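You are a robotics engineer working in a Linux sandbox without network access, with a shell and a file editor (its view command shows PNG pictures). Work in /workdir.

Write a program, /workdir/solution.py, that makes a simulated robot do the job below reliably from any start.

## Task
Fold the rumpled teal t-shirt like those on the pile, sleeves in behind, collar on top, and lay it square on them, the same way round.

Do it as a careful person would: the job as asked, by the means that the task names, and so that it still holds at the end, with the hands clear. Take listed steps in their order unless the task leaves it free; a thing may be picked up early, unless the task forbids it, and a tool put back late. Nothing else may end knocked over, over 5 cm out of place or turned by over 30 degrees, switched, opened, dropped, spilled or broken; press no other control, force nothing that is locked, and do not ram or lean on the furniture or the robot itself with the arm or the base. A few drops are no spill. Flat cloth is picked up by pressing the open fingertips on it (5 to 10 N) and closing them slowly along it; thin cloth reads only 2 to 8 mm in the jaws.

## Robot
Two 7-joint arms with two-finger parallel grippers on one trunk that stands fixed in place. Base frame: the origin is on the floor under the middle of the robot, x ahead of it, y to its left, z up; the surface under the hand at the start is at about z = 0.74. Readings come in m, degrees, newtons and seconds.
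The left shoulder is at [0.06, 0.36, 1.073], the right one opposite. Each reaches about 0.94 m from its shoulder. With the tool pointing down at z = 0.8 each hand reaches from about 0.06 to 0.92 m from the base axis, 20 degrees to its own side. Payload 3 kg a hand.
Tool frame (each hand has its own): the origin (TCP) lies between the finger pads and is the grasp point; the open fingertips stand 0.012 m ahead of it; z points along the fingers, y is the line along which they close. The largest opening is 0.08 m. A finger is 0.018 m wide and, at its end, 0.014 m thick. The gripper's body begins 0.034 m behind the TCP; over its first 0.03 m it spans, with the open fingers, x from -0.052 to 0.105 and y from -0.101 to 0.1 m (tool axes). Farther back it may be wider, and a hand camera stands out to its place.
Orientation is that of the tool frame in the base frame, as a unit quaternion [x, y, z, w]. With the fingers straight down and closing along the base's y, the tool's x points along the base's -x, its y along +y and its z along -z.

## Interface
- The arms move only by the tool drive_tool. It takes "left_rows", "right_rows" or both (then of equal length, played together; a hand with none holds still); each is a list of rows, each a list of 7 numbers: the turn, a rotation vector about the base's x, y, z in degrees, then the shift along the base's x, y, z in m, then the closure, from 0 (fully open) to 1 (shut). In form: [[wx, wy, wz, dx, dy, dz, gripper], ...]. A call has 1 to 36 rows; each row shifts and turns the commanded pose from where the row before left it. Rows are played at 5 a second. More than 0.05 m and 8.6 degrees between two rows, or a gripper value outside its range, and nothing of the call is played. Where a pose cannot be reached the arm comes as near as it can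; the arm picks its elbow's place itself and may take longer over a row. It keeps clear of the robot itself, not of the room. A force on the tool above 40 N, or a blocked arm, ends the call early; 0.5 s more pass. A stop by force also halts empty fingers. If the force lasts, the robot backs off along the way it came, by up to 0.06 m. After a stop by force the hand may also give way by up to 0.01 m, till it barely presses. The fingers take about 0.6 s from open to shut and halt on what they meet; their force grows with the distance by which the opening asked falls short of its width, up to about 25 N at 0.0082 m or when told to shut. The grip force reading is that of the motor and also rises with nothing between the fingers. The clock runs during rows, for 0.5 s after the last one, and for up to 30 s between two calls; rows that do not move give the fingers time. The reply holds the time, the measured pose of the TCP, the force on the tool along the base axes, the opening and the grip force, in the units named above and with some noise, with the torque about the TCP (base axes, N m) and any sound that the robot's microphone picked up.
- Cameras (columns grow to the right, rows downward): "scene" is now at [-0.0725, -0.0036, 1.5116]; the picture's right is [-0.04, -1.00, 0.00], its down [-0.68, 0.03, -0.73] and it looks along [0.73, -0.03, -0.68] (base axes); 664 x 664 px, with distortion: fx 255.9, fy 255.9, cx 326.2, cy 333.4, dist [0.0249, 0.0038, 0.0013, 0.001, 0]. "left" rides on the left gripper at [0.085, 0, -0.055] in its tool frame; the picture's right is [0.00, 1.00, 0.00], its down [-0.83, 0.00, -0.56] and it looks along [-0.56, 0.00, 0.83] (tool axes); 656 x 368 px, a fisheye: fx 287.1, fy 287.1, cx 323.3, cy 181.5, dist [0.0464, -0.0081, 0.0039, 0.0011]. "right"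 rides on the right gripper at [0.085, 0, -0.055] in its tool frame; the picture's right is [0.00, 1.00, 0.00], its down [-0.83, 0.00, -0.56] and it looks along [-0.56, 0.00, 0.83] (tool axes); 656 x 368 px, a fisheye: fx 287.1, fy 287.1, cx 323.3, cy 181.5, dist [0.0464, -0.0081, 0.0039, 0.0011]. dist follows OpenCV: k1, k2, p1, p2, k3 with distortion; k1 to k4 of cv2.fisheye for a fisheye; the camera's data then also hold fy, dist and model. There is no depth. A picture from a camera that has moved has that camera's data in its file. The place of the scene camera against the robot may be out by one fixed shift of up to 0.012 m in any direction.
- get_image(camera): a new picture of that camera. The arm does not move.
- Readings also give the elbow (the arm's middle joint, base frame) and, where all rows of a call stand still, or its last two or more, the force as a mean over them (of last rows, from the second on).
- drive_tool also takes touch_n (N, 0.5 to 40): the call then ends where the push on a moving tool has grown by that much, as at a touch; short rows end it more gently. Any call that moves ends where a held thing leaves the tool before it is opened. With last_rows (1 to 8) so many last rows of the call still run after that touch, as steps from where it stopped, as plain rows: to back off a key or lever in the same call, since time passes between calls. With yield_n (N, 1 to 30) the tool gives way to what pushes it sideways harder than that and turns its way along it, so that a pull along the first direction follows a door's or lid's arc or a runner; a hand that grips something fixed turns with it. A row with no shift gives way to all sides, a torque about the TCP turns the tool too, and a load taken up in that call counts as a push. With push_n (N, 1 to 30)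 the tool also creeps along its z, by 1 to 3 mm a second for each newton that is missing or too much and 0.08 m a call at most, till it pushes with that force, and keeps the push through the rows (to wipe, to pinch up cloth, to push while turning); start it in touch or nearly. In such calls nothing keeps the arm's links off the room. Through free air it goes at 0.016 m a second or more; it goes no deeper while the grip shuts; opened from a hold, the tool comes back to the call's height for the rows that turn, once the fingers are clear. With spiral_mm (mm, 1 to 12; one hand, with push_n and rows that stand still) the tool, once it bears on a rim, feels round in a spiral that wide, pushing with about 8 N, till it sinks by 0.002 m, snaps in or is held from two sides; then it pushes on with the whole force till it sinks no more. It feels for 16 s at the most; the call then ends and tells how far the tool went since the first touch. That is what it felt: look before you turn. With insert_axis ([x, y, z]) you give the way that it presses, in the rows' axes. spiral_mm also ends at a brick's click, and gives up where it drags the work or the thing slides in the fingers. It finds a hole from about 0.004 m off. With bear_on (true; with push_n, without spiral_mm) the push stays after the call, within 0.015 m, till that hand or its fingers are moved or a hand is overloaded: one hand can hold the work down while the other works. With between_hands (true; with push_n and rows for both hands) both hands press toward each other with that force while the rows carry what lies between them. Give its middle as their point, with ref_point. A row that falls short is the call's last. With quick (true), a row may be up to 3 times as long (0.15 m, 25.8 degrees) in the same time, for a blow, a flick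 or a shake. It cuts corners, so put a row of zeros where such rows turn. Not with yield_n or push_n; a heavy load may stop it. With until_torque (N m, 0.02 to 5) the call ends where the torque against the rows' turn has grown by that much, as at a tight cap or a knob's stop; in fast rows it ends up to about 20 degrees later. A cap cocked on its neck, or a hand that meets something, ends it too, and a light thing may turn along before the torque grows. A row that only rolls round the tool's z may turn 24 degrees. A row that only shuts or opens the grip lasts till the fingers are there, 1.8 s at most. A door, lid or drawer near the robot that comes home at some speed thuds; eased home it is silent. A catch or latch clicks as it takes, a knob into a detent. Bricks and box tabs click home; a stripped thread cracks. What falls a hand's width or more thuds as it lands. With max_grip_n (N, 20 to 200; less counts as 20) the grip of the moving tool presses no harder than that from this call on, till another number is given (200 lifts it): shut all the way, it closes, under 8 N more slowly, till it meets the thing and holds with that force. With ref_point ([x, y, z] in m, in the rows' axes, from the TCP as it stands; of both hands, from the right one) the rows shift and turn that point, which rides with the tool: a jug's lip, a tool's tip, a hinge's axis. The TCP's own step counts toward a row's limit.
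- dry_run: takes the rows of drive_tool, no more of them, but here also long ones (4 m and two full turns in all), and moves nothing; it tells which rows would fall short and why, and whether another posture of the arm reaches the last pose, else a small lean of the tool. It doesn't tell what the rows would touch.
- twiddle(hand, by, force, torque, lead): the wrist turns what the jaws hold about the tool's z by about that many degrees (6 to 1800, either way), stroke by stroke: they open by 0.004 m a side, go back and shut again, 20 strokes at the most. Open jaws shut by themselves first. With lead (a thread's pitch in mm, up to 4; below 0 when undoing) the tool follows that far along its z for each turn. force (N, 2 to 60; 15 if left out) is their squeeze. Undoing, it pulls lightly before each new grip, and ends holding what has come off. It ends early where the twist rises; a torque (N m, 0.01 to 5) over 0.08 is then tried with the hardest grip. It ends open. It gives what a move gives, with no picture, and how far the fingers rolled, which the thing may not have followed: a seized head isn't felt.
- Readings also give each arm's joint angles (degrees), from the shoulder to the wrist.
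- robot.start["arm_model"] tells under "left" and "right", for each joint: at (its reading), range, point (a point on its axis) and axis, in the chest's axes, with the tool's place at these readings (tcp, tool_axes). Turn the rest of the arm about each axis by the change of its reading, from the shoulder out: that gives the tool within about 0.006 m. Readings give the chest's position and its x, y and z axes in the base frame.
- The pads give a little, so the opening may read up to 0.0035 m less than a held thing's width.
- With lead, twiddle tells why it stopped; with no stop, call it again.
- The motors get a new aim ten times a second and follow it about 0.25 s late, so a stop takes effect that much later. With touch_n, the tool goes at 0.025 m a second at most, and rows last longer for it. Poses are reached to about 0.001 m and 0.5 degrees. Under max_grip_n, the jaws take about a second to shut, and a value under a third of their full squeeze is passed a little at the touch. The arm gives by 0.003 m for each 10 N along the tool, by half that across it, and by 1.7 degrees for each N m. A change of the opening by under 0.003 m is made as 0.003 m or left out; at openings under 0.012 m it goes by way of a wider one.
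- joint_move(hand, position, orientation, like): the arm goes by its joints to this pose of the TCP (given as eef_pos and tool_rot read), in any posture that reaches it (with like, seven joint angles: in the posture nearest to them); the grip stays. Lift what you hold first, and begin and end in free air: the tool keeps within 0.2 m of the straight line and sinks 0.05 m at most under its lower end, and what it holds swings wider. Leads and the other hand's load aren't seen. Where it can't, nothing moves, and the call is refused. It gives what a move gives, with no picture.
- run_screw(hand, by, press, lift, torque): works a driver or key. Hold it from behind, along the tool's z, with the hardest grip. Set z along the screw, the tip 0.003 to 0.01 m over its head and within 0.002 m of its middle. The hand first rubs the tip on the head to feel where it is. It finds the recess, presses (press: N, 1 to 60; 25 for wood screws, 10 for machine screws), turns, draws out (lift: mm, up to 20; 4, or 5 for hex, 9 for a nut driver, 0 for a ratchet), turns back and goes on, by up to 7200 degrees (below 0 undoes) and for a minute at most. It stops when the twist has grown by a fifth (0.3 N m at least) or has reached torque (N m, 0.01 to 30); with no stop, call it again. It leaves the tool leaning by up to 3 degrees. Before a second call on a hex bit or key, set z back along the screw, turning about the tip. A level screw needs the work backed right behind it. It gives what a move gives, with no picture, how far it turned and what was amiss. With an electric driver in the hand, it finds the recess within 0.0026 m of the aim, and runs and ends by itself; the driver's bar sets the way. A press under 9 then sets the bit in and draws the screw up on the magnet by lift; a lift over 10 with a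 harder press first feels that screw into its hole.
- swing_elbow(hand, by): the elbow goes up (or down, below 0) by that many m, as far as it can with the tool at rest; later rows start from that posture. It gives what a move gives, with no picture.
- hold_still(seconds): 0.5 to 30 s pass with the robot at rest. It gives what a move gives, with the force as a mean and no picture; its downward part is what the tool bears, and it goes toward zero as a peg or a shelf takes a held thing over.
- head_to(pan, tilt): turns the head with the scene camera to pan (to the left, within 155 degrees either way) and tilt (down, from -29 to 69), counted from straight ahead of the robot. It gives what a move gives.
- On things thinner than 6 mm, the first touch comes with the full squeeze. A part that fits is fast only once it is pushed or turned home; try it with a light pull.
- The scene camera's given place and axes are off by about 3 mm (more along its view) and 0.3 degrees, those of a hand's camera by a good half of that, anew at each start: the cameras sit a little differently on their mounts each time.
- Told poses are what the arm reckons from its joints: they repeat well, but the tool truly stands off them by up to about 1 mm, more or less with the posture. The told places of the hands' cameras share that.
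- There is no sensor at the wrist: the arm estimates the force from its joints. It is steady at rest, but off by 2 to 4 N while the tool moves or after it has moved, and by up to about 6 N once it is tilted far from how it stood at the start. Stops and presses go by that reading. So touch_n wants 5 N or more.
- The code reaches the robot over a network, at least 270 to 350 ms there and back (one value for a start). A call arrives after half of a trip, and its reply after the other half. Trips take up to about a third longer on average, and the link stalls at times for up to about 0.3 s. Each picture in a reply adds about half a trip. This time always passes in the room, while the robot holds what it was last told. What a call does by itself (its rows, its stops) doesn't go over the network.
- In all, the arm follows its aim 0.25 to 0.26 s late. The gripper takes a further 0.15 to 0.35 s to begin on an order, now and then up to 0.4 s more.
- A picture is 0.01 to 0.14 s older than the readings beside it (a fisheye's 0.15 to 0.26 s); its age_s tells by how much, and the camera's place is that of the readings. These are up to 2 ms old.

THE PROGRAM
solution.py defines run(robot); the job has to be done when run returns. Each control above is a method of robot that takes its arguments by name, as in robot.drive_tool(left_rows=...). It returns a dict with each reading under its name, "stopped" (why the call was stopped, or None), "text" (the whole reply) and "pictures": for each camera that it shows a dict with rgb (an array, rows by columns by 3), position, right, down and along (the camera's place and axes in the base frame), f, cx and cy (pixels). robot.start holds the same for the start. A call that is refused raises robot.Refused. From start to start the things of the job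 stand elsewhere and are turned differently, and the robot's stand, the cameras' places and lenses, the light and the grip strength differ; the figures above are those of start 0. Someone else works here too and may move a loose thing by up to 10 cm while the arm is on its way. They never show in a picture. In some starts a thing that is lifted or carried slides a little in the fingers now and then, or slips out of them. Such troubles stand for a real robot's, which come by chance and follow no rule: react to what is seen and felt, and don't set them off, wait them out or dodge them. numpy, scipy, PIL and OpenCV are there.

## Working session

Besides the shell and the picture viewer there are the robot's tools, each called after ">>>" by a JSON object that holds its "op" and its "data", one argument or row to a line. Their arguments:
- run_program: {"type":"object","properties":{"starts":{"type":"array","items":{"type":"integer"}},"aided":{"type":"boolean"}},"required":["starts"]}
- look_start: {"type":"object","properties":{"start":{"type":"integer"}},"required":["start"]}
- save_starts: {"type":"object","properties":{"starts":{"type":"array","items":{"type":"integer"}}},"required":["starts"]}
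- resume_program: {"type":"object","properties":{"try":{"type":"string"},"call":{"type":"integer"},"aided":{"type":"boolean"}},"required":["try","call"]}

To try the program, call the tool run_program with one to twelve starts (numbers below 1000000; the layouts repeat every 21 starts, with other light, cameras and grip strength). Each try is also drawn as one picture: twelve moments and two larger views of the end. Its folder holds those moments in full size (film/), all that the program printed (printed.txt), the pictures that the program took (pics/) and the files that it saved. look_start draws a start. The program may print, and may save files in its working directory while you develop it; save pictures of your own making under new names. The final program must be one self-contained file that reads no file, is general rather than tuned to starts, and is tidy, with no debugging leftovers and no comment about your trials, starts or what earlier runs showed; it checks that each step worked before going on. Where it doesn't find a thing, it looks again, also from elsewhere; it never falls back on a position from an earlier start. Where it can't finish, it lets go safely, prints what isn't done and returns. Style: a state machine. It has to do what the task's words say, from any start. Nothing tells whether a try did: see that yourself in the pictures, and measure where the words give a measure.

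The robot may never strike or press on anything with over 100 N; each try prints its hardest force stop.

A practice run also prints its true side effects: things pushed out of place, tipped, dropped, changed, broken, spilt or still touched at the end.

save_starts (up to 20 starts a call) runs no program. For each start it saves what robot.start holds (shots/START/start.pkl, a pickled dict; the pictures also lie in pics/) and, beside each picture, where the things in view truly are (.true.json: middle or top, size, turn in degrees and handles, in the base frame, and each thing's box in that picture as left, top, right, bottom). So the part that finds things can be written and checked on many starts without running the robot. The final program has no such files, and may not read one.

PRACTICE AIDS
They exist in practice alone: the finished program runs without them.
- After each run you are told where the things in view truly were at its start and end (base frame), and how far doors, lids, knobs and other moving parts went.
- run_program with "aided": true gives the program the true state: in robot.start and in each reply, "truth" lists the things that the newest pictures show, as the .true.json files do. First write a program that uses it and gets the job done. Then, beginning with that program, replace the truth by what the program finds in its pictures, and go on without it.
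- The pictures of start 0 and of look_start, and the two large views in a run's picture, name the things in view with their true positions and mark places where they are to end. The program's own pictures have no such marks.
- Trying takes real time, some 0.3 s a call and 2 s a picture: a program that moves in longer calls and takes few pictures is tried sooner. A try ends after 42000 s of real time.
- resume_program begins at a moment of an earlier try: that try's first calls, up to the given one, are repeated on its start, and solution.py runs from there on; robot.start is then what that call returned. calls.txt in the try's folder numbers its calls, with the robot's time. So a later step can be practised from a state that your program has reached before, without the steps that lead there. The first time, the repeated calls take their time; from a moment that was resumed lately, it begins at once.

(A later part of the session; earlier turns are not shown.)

View /workdir/dev/o.png

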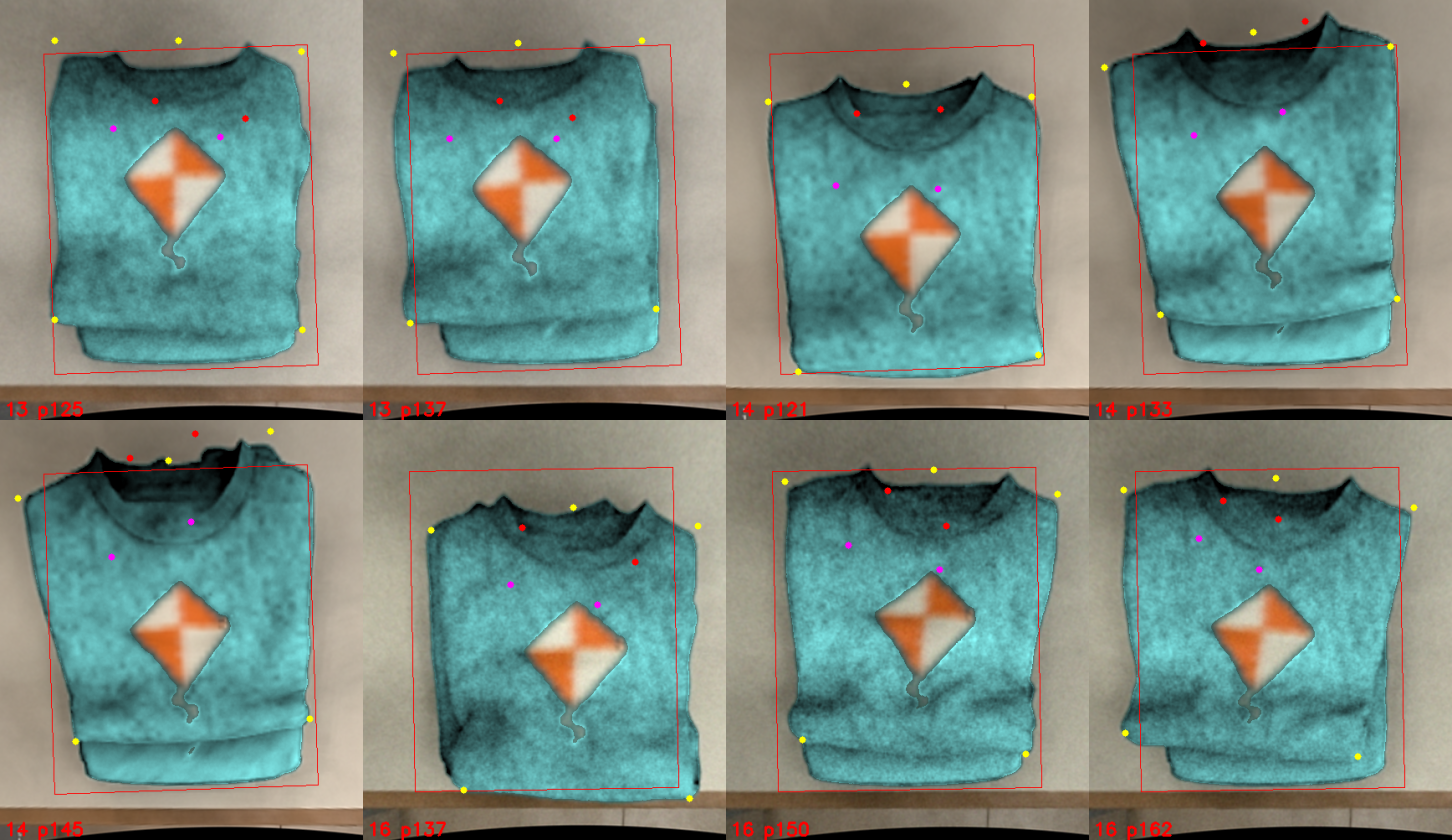

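```bash
cd /workdir/dev; cat top.py | head -30; grep -E "^(box|half|face up)" ../runs/027_start11/log.txt | cut -c1-260; for k in 12 13 15 18 19 21 22; do grep -E "^face up" ../runs/027_start$k/log.txt | tail -1; done
```

```text
import sys,glob,re
from cam import *
# usage: top.py run cols size lane:call ...  : contrast-stretched top views of the mat
run=sys.argv[1]; cols=int(sys.argv[2]); size=int(sys.argv[3]); ims=[]
for a in sys.argv[4:]:
    k,pat=a.split(':')
    for f in sorted(glob.glob(f'/workdir/runs/{run}_start{k}/p[0-9]*.png')):
        n=os.path.basename(f)[:-4]
        if n.endswith('scene') or not (int(n[1:4])==int(pat) if pat.isdigit() else re.search(pat,n)): continue
        c=load(f); im=ortho(c,0.745,0.48,0.94,-0.28,0.36,0.001).astype(np.float32)
        r,g,b=np.moveaxis(im,-1,0); m=(r<0.7*np.minimum(g,b)-4)
        v=(g+b)/2; med=np.median(v[m]) if m.any() else 100
        s=np.clip(150+(v/med-1)*330,0,255)
        im[m]=np.stack([s*0.55,s,s],-1)[m]
        im=np.ascontiguousarray(grid(np.clip(im,0,255).astype(np.uint8),0.94,0.36,0.001))
        for o in c['truth']:
            if 'lies_open' in o:
                for key,v in o.items():
                    if isinstance(v,list) and v and isinstance(v[0],list) and len(v)==4 and 'own' in key:
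                        for i,p in enumerate(v): cv2.circle(im,(int((0.36-p[1])*1000),int((0.94-p[0])*1000)),4,(255,0,0) if i<2 else (255,0,255),-1)
        cv2.putText(im,f'{k} {n[:-5]}',(5,im.shape[0]-8),0,0.8,(255,255,0),2); ims.append(im)
save('/workdir/dev/o.png',tile(ims,cols,size)); print(len(ims))
face up False yaws {'left': -90, 'right': 90} sleeve right
face up True yaws {'left': -90, 'right': 90} sleeve right
face up False yaws {'left': -90, 'right': 90} sleeve right
box foot [0.649,0.2] -91.39 widths [0.173,0.175] length 0.4321 wavy 0.003911 skew 7.055 fill 0.9699 notch 0.01298
half 10 [0.718,0.185,0.755,-181.391,-10.0,0.243,0.035] [0.58,0.188,0.755,-1.391,29.988,-0.728,0.035] start [0.651,0.255] travel 0.3647 [0.71,-0.112,0.79,-181.391,2.954,-9.149,0.0] [0.573,-0.108,0.79,-1.391,30.231,9.269,0.0]
box foot [0.644,0.055] -92.26 widths [0.183,0.187] length 0.2167 wavy 0.002453 skew -1.551 fill 0.9501 notch 0.01096
box foot [0.586,-0.149] 2.089 widths [0.186,0.19] length 0.225 wavy 0.008631 skew 4.571 fill 0.9232 notch 0.01433
box foot [0.587,-0.148] 2.005 widths [0.186,0.19] length 0.2248 wavy 0.008897 skew 4.431 fill 0.9253 notch 0.01416
face up False yaws {'left': -90, 'right': 90} sleeve right
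face up False yaws {'left': -90, 'right': 90} sleeve right
face up False yaws {'left': -90, 'right': 90} sleeve right
face up False yaws {'left': -90, 'right': 90} sleeve right
face up False yaws {'left': -90, 'right': 90} sleeve right
face up False yaws {'left': -90, 'right': 90} sleeve right
face up False yaws {'left': -90, 'right': 90} sleeve right
```

```bash
cd /workdir/dev; python3 top.py 027 4 400 11:strip 11:packet 12:strip 12:packet 13:strip 13:packet 18:strip 18:packet 21:strip 21:packet 19:strip 19:packet 22:strip 22:packet 15:strip 15:packet
```

```text
16
```

View /workdir/dev/o.png

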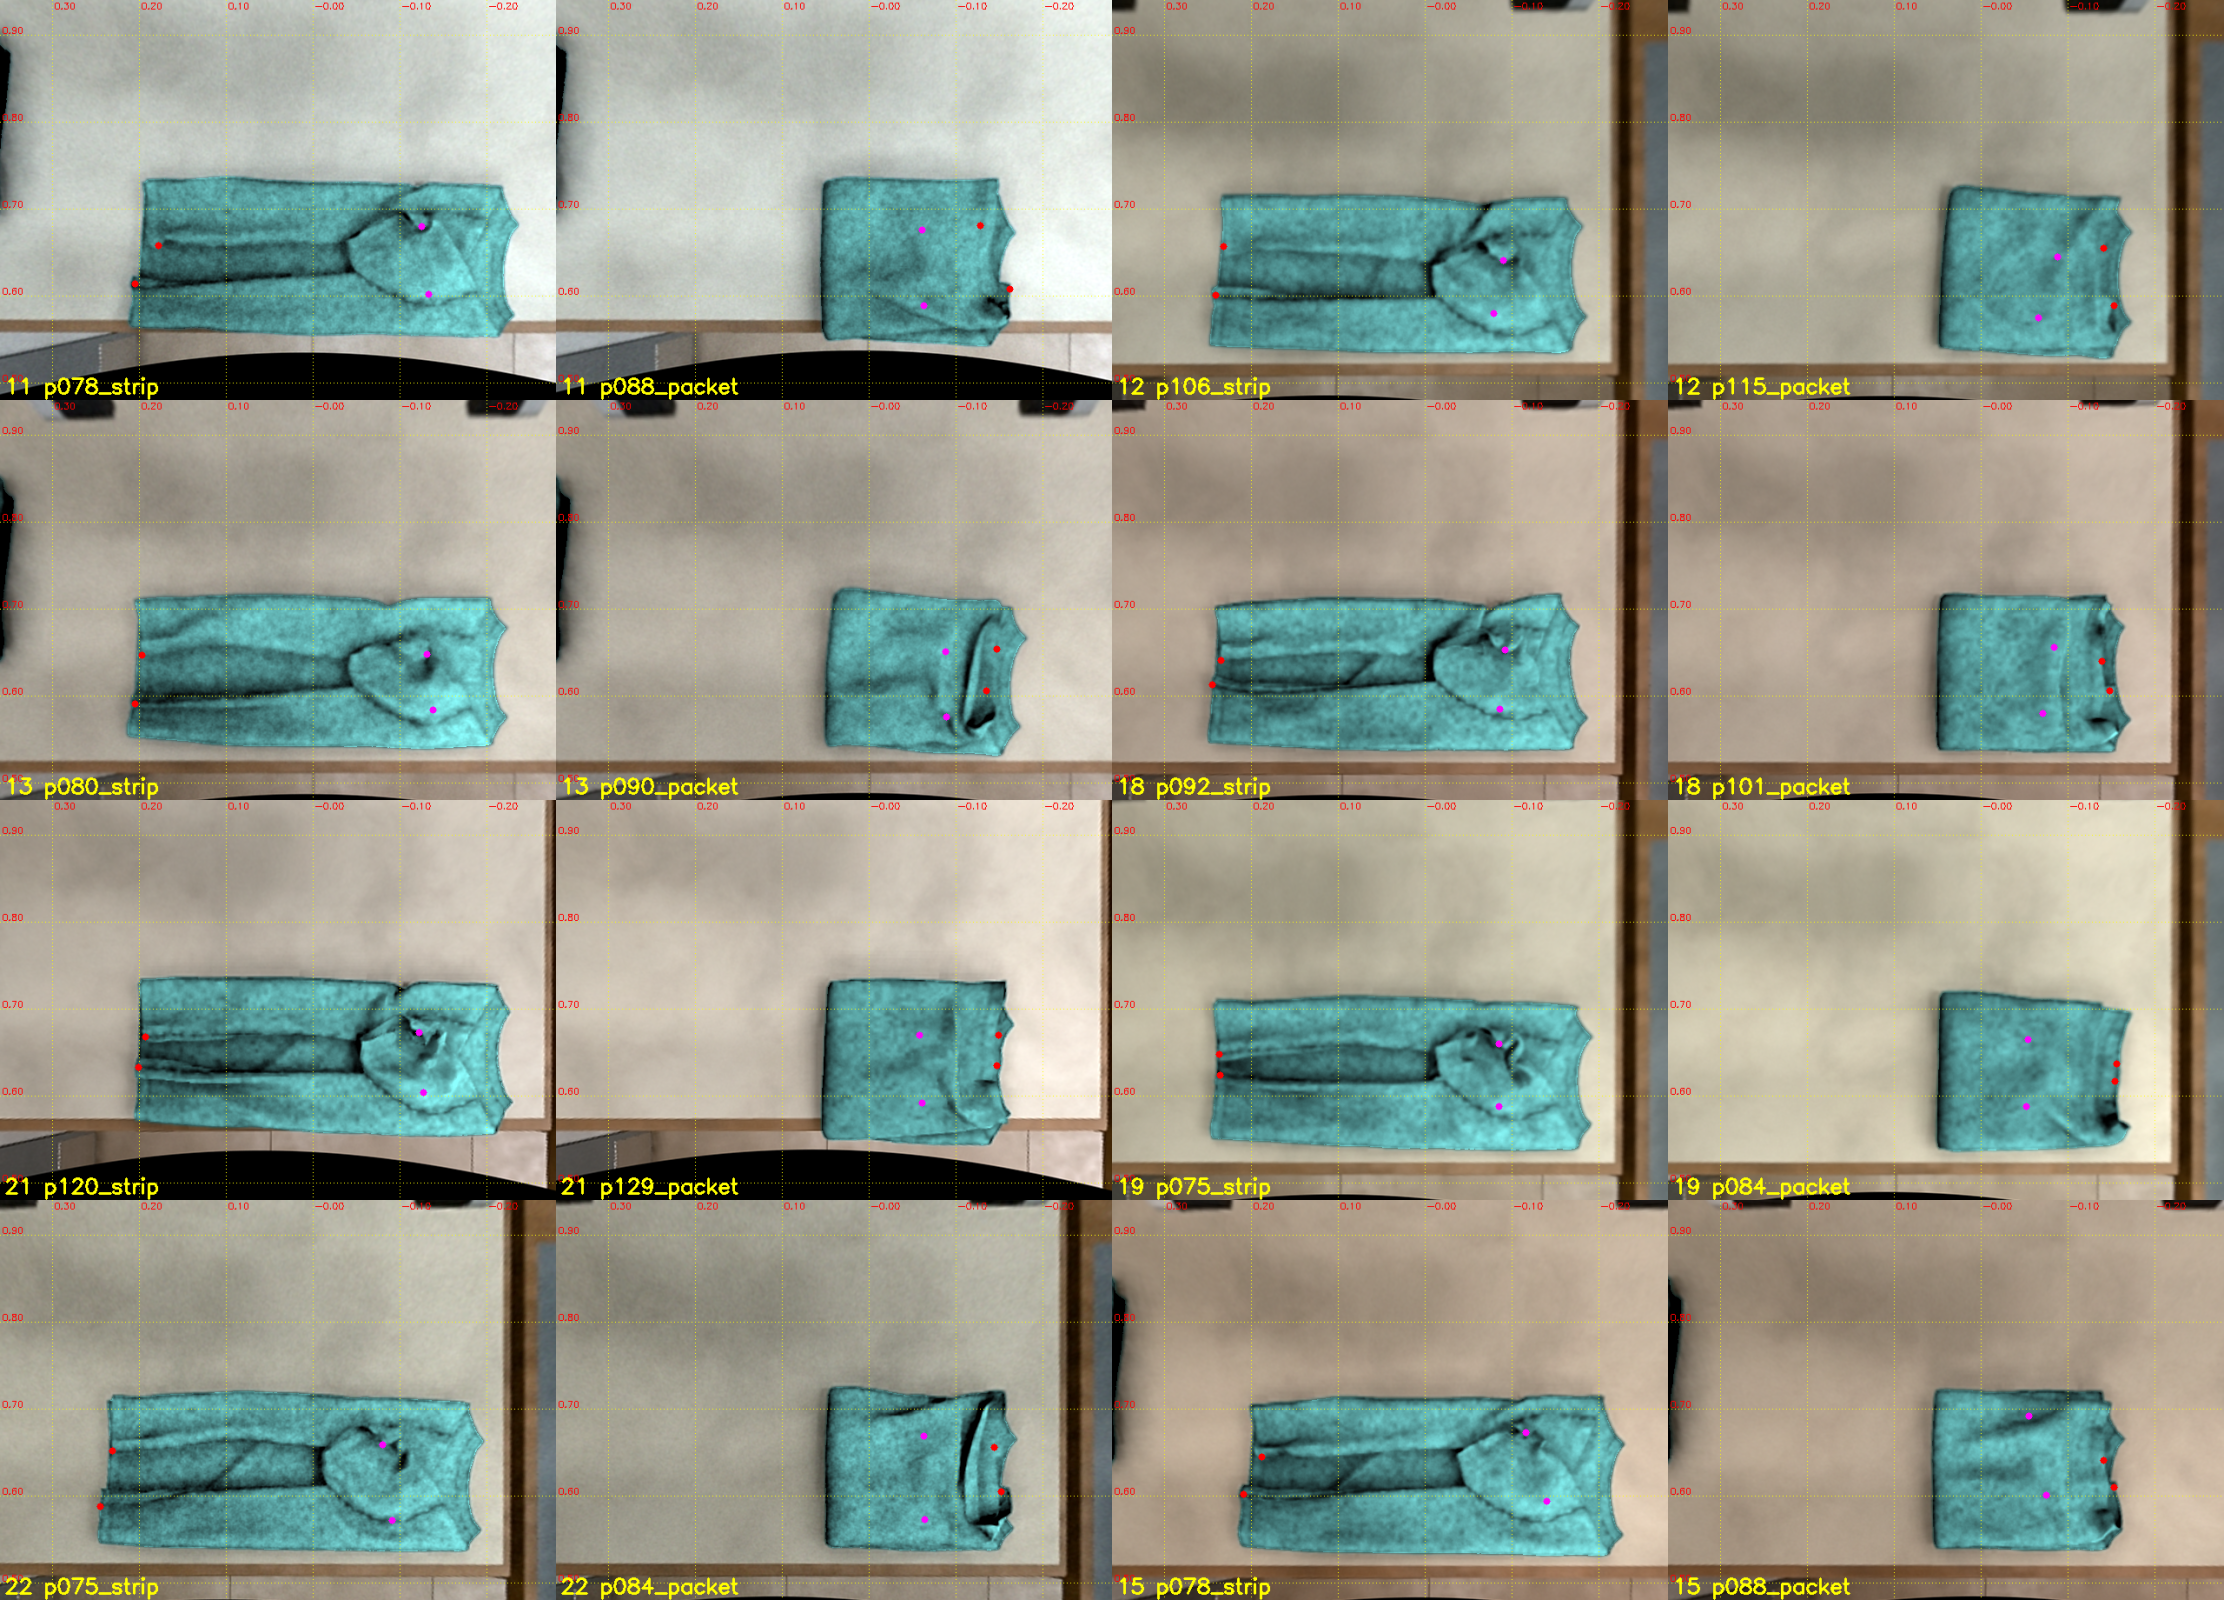

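```bash
cd /workdir/runs; for k in 11 12 13 14 15 16 17 18 19 20 21 22; do echo "== $k"; grep -E "^(state|face up|span|length|stage|interr| +c[0-9]+ (t=|pic))" 027_start$k/log.txt | awk '/^ +c[0-9]+ t=/{split($2,a,"=");t=a[2];next} /^ +c[0-9]+ pic/{p=$1;next} /^state/{if($2!="inspect"&&$2!="choose")printf "%s@%d ",$2,t;next} /^face/{printf "[up=%s sl=%s] ",$3,$NF;next} /^span/{printf "[span %s] ",$3;next} /^stage/{printf "<%s> ",p;next} /^interr/{printf "!! ";next}' | sed -E 's/take_//g; s/fold_//g'; echo; done
```

```text
== 11
survey@0 <c7> tip@12 trail@23 trail@41 spread@62 [span 0.5066] <c34> side@81 far_side@94 [up=False sl=right] <c46> side@114 far_side@126 [up=True sl=right] <c58> side@145 far_side@157 [up=False sl=right] <c70> near_side@177 <c78> in_half@197 <c88> turn_over@229 <c98> fetch_pile@259 <c111> lay_on_pile@289 check_lay@316 return_pile@323 return_pile@343 finish@343 
== 12
survey@0 <c6> tip@10 draw_nearer@19 <c13> tip@25 trail@35 trail@53 spread@77 [span 0.534] <c38> side@95 far_side@108 [up=False sl=right] <c50> side@129 far_side@141 [up=True sl=right] <c62> side@161 far_side@173 [up=False sl=right] <c74> side@193 far_side@205 [up=True sl=right] <c86> side@226 far_side@237 [up=False sl=right] <c98> near_side@257 <c106> in_half@278 <c115> turn_over@308 <c125> fetch_pile@341 <c136> lay_on_pile@372 check_lay@400 return_pile@408 return_pile@426 finish@426 
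== 13
survey@0 <c7> tip@12 trail@23 trail@42 spread@64 [span 0.5333] <c35> side@83 far_side@96 [up=False sl=right] <c48> side@116 far_side@128 [up=True sl=right] <c60> side@149 far_side@161 [up=False sl=right] <c72> near_side@182 <c80> in_half@202 <c90> turn_over@234 <c101> fetch_pile@268 <c114> lay_on_pile@298 check_lay@326 lay_on_pile@332 check_lay@356 return_pile@363 return_pile@381 finish@381 
== 14
survey@0 <c7> tip@12 trail@24 trail@42 spread@63 [span 0.5037] <c34> side@81 far_side@94 [up=False sl=right] <c46> side@114 far_side@126 [up=True sl=right] <c58> side@145 far_side@157 [up=False sl=right] <c70> near_side@177 <c78> in_half@199 <c88> turn_over@232 <c98> fetch_pile@265 <c110> lay_on_pile@295 check_lay@323 lay_on_pile@329 check_lay@354 lay_on_pile@360 check_lay@384 clear_pile@390 recover@404 <c157> return_pile@413 return_pile@431 <c164> 
== 15
survey@0 <c7> tip@11 trail@23 trail@41 spread@64 [span 0.5062] <c34> side@83 far_side@95 [up=False sl=right] <c46> side@115 far_side@127 [up=True sl=right] <c58> side@146 far_side@158 [up=False sl=right] <c70> near_side@178 <c78> in_half@199 <c88> turn_over@231 <c98> fetch_pile@263 <c110> lay_on_pile@292 check_lay@321 return_pile@329 return_pile@346 finish@346 
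== 16
survey@0 <c7> tip@11 trail@22 !! recover@23 !! recover@29 !! recover@31 <c17> tip@35 trail@45 !! recover@46 !! recover@52 !! recover@55 <c27> tip@58 trail@69 trail@87 spread@109 [span 0.5055] <c52> side@127 far_side@140 [up=False sl=right] <c64> side@159 far_side@170 [up=True sl=right] <c76> side@190 far_side@202 [up=False sl=right] <c88> near_side@222 <c96> in_half@243 <c105> turn_over@273 <c115> fetch_pile@306 <c127> lay_on_pile@337 check_lay@363 lay_on_pile@370 check_lay@396 lay_on_pile@402 check_lay@426 return_pile@433 return_pile@452 finish@452 
== 17
survey@0 <c7> tip@11 trail@22 trail@41 spread@64 [span 0.5105] <c34> side@83 far_side@96 [up=False sl=right] <c47> side@115 far_side@126 [up=True sl=right] <c59> side@146 far_side@157 [up=False sl=right] <c71> near_side@177 <c79> in_half@198 <c88> turn_over@230 <c98> fetch_pile@262 <c109> lay_on_pile@290 check_lay@318 clear_pile@325 recover@339 <c132> return_pile@348 return_pile@365 <c139> tip@369 trail@382 trail@400 trail@424 trail@446 spread@469 [span 0.4377] <c183> 
== 18
survey@0 <c6> tip@10 trail@20 spread@38 [span 0.4852] <c23> side@57 tip@57 draw_nearer@67 <c30> tip@73 trail@84 spread@106 [span 0.5004] <c48> side@123 far_side@136 [up=False sl=right] <c60> side@155 far_side@167 [up=True sl=right] <c72> side@186 far_side@198 [up=False sl=right] <c84> near_side@218 <c92> in_half@239 <c101> turn_over@268 <c111> fetch_pile@299 <c122> lay_on_pile@328 check_lay@354 return_pile@360 return_pile@379 finish@379 
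== 19
survey@0 <c6> tip@10 trail@20 trail@38 spread@59 [span 0.5244] <c31> side@77 far_side@90 [up=False sl=right] <c43> side@110 far_side@121 [up=True sl=right] <c55> side@141 far_side@153 [up=False sl=right] <c67> near_side@172 <c75> in_half@193 <c84> turn_over@224 <c94> fetch_pile@255 <c105> lay_on_pile@284 check_lay@310 return_pile@317 return_pile@335 finish@335 
== 20
survey@0 <c6> tip@9 trail@19 trail@36 spread@56 [span 0.4467] <c31> side@71 far_side@85 [up=False sl=right] <c43> side@104 far_side@116 [up=True sl=right] <c55> side@136 far_side@147 [up=False sl=right] <c67> near_side@167 <c75> tip@188 trail@199 trail@216 trail@237 spread@258 [span 0.4627] <c108> tip@275 trail@284 spread@305 [span 0.5524] <c126> side@324 far_side@337 [up=False sl=left] <c138> tip@358 trail@367 spread@385 [span 0.4718] <c156> 
== 21
survey@0 <c7> tip@11 trail@21 !! recover@23 !! recover@28 !! recover@31 <c17> tip@34 trail@43 trail@61 spread@83 [span 0.5193] <c42> side@101 far_side@112 [up=False sl=left] <c54> tip@132 trail@143 trail@162 trail@186 spread@207 [span 0.472] <c88> side@224 far_side@236 [up=True sl=right] <c100> side@257 far_side@268 [up=False sl=right] <c112> near_side@289 <c120> in_half@309 <c129> turn_over@340 <c139> fetch_pile@372 <c152> lay_on_pile@404 check_lay@428 return_pile@435 return_pile@454 finish@454 
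== 22
survey@0 <c6> tip@11 trail@21 trail@39 spread@59 [span 0.5286] <c31> side@77 far_side@91 [up=False sl=right] <c43> side@110 far_side@122 [up=True sl=right] <c55> side@141 far_side@153 [up=False sl=right] <c67> near_side@172 <c75> in_half@193 <c84> turn_over@223 <c94> fetch_pile@255 <c105> lay_on_pile@285 check_lay@312 return_pile@320 return_pile@337 finish@337 
```

```bash
cd /workdir/dev; python3 top.py 027 4 400 21:42 21:54 21:88 21:100 20:108 20:126 20:138 20:156 18:23 17:183 11:34 11:46; grep -E "^(sides|try|dry)" ../runs/027_start18/log.txt | head -8 | cut -c1-250;  grep -E "^(sides|try|dry)" ../runs/027_start21/log.txt | head -8 | cut -c1-250; grep -E "^(sides|try|dry)" ../runs/027_start20/log.txt | tail -7 | cut -c1-250
```

```text
12
sides ()
sides (([0.9,-0.2] [0.59,-0.136] True))
sides ()
sides (([0.558,0.16] [0.866,0.284] True))
try 31.22 right True [0.859,0.272,0.755,-142.528,11.111,8.517,0.035] [0.57,0.146,0.755,37.472,15.079,11.559,0.035] 0.1814
sides (([0.528,-0.093] [0.642,0.23] True))
try -77.08 right False [0.651,0.212,0.755,-97.042,-0.0,-0.0,0.035] [0.546,-0.092,0.755,82.958,0.0,0.0,0.035] 0.321
sides (([0.534,-0.092] [0.636,0.238] True))
sides ()
sides ()
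sides (([0.671,-0.128] [0.858,-0.256] False))
try 36.89 left True [0.683,-0.115,0.755,-61.715,4.739,-8.806,0.035] [0.861,-0.242,0.755,58.285,9.988,16.163,0.035] 0.2281
sides ()
sides (([0.595,0.163] [0.838,0.266] False))
try 46.19 right True [0.841,0.252,0.755,-136.152,10.097,9.698,0.035] [0.606,0.148,0.755,43.848,13.702,13.162,0.035] 0.1605
sides (([0.578,-0.154] [0.672,0.172] True))
try [0.681,0.233,0.755,-93.958,-0.0,-0.0,0.035] [0.581,-0.075,0.755,86.042,0.0,0.0,0.035] 0.3211
sides ()
sides ()
sides (([0.719,0.22] [0.698,0.018] False))
try -33.28 left True [0.737,0.218,0.755,-127.515,-0.0,-0.0,0.035] [0.712,0.019,0.755,52.485,6.09,7.932,0.035] 0.2319
sides ()
sides ()
```

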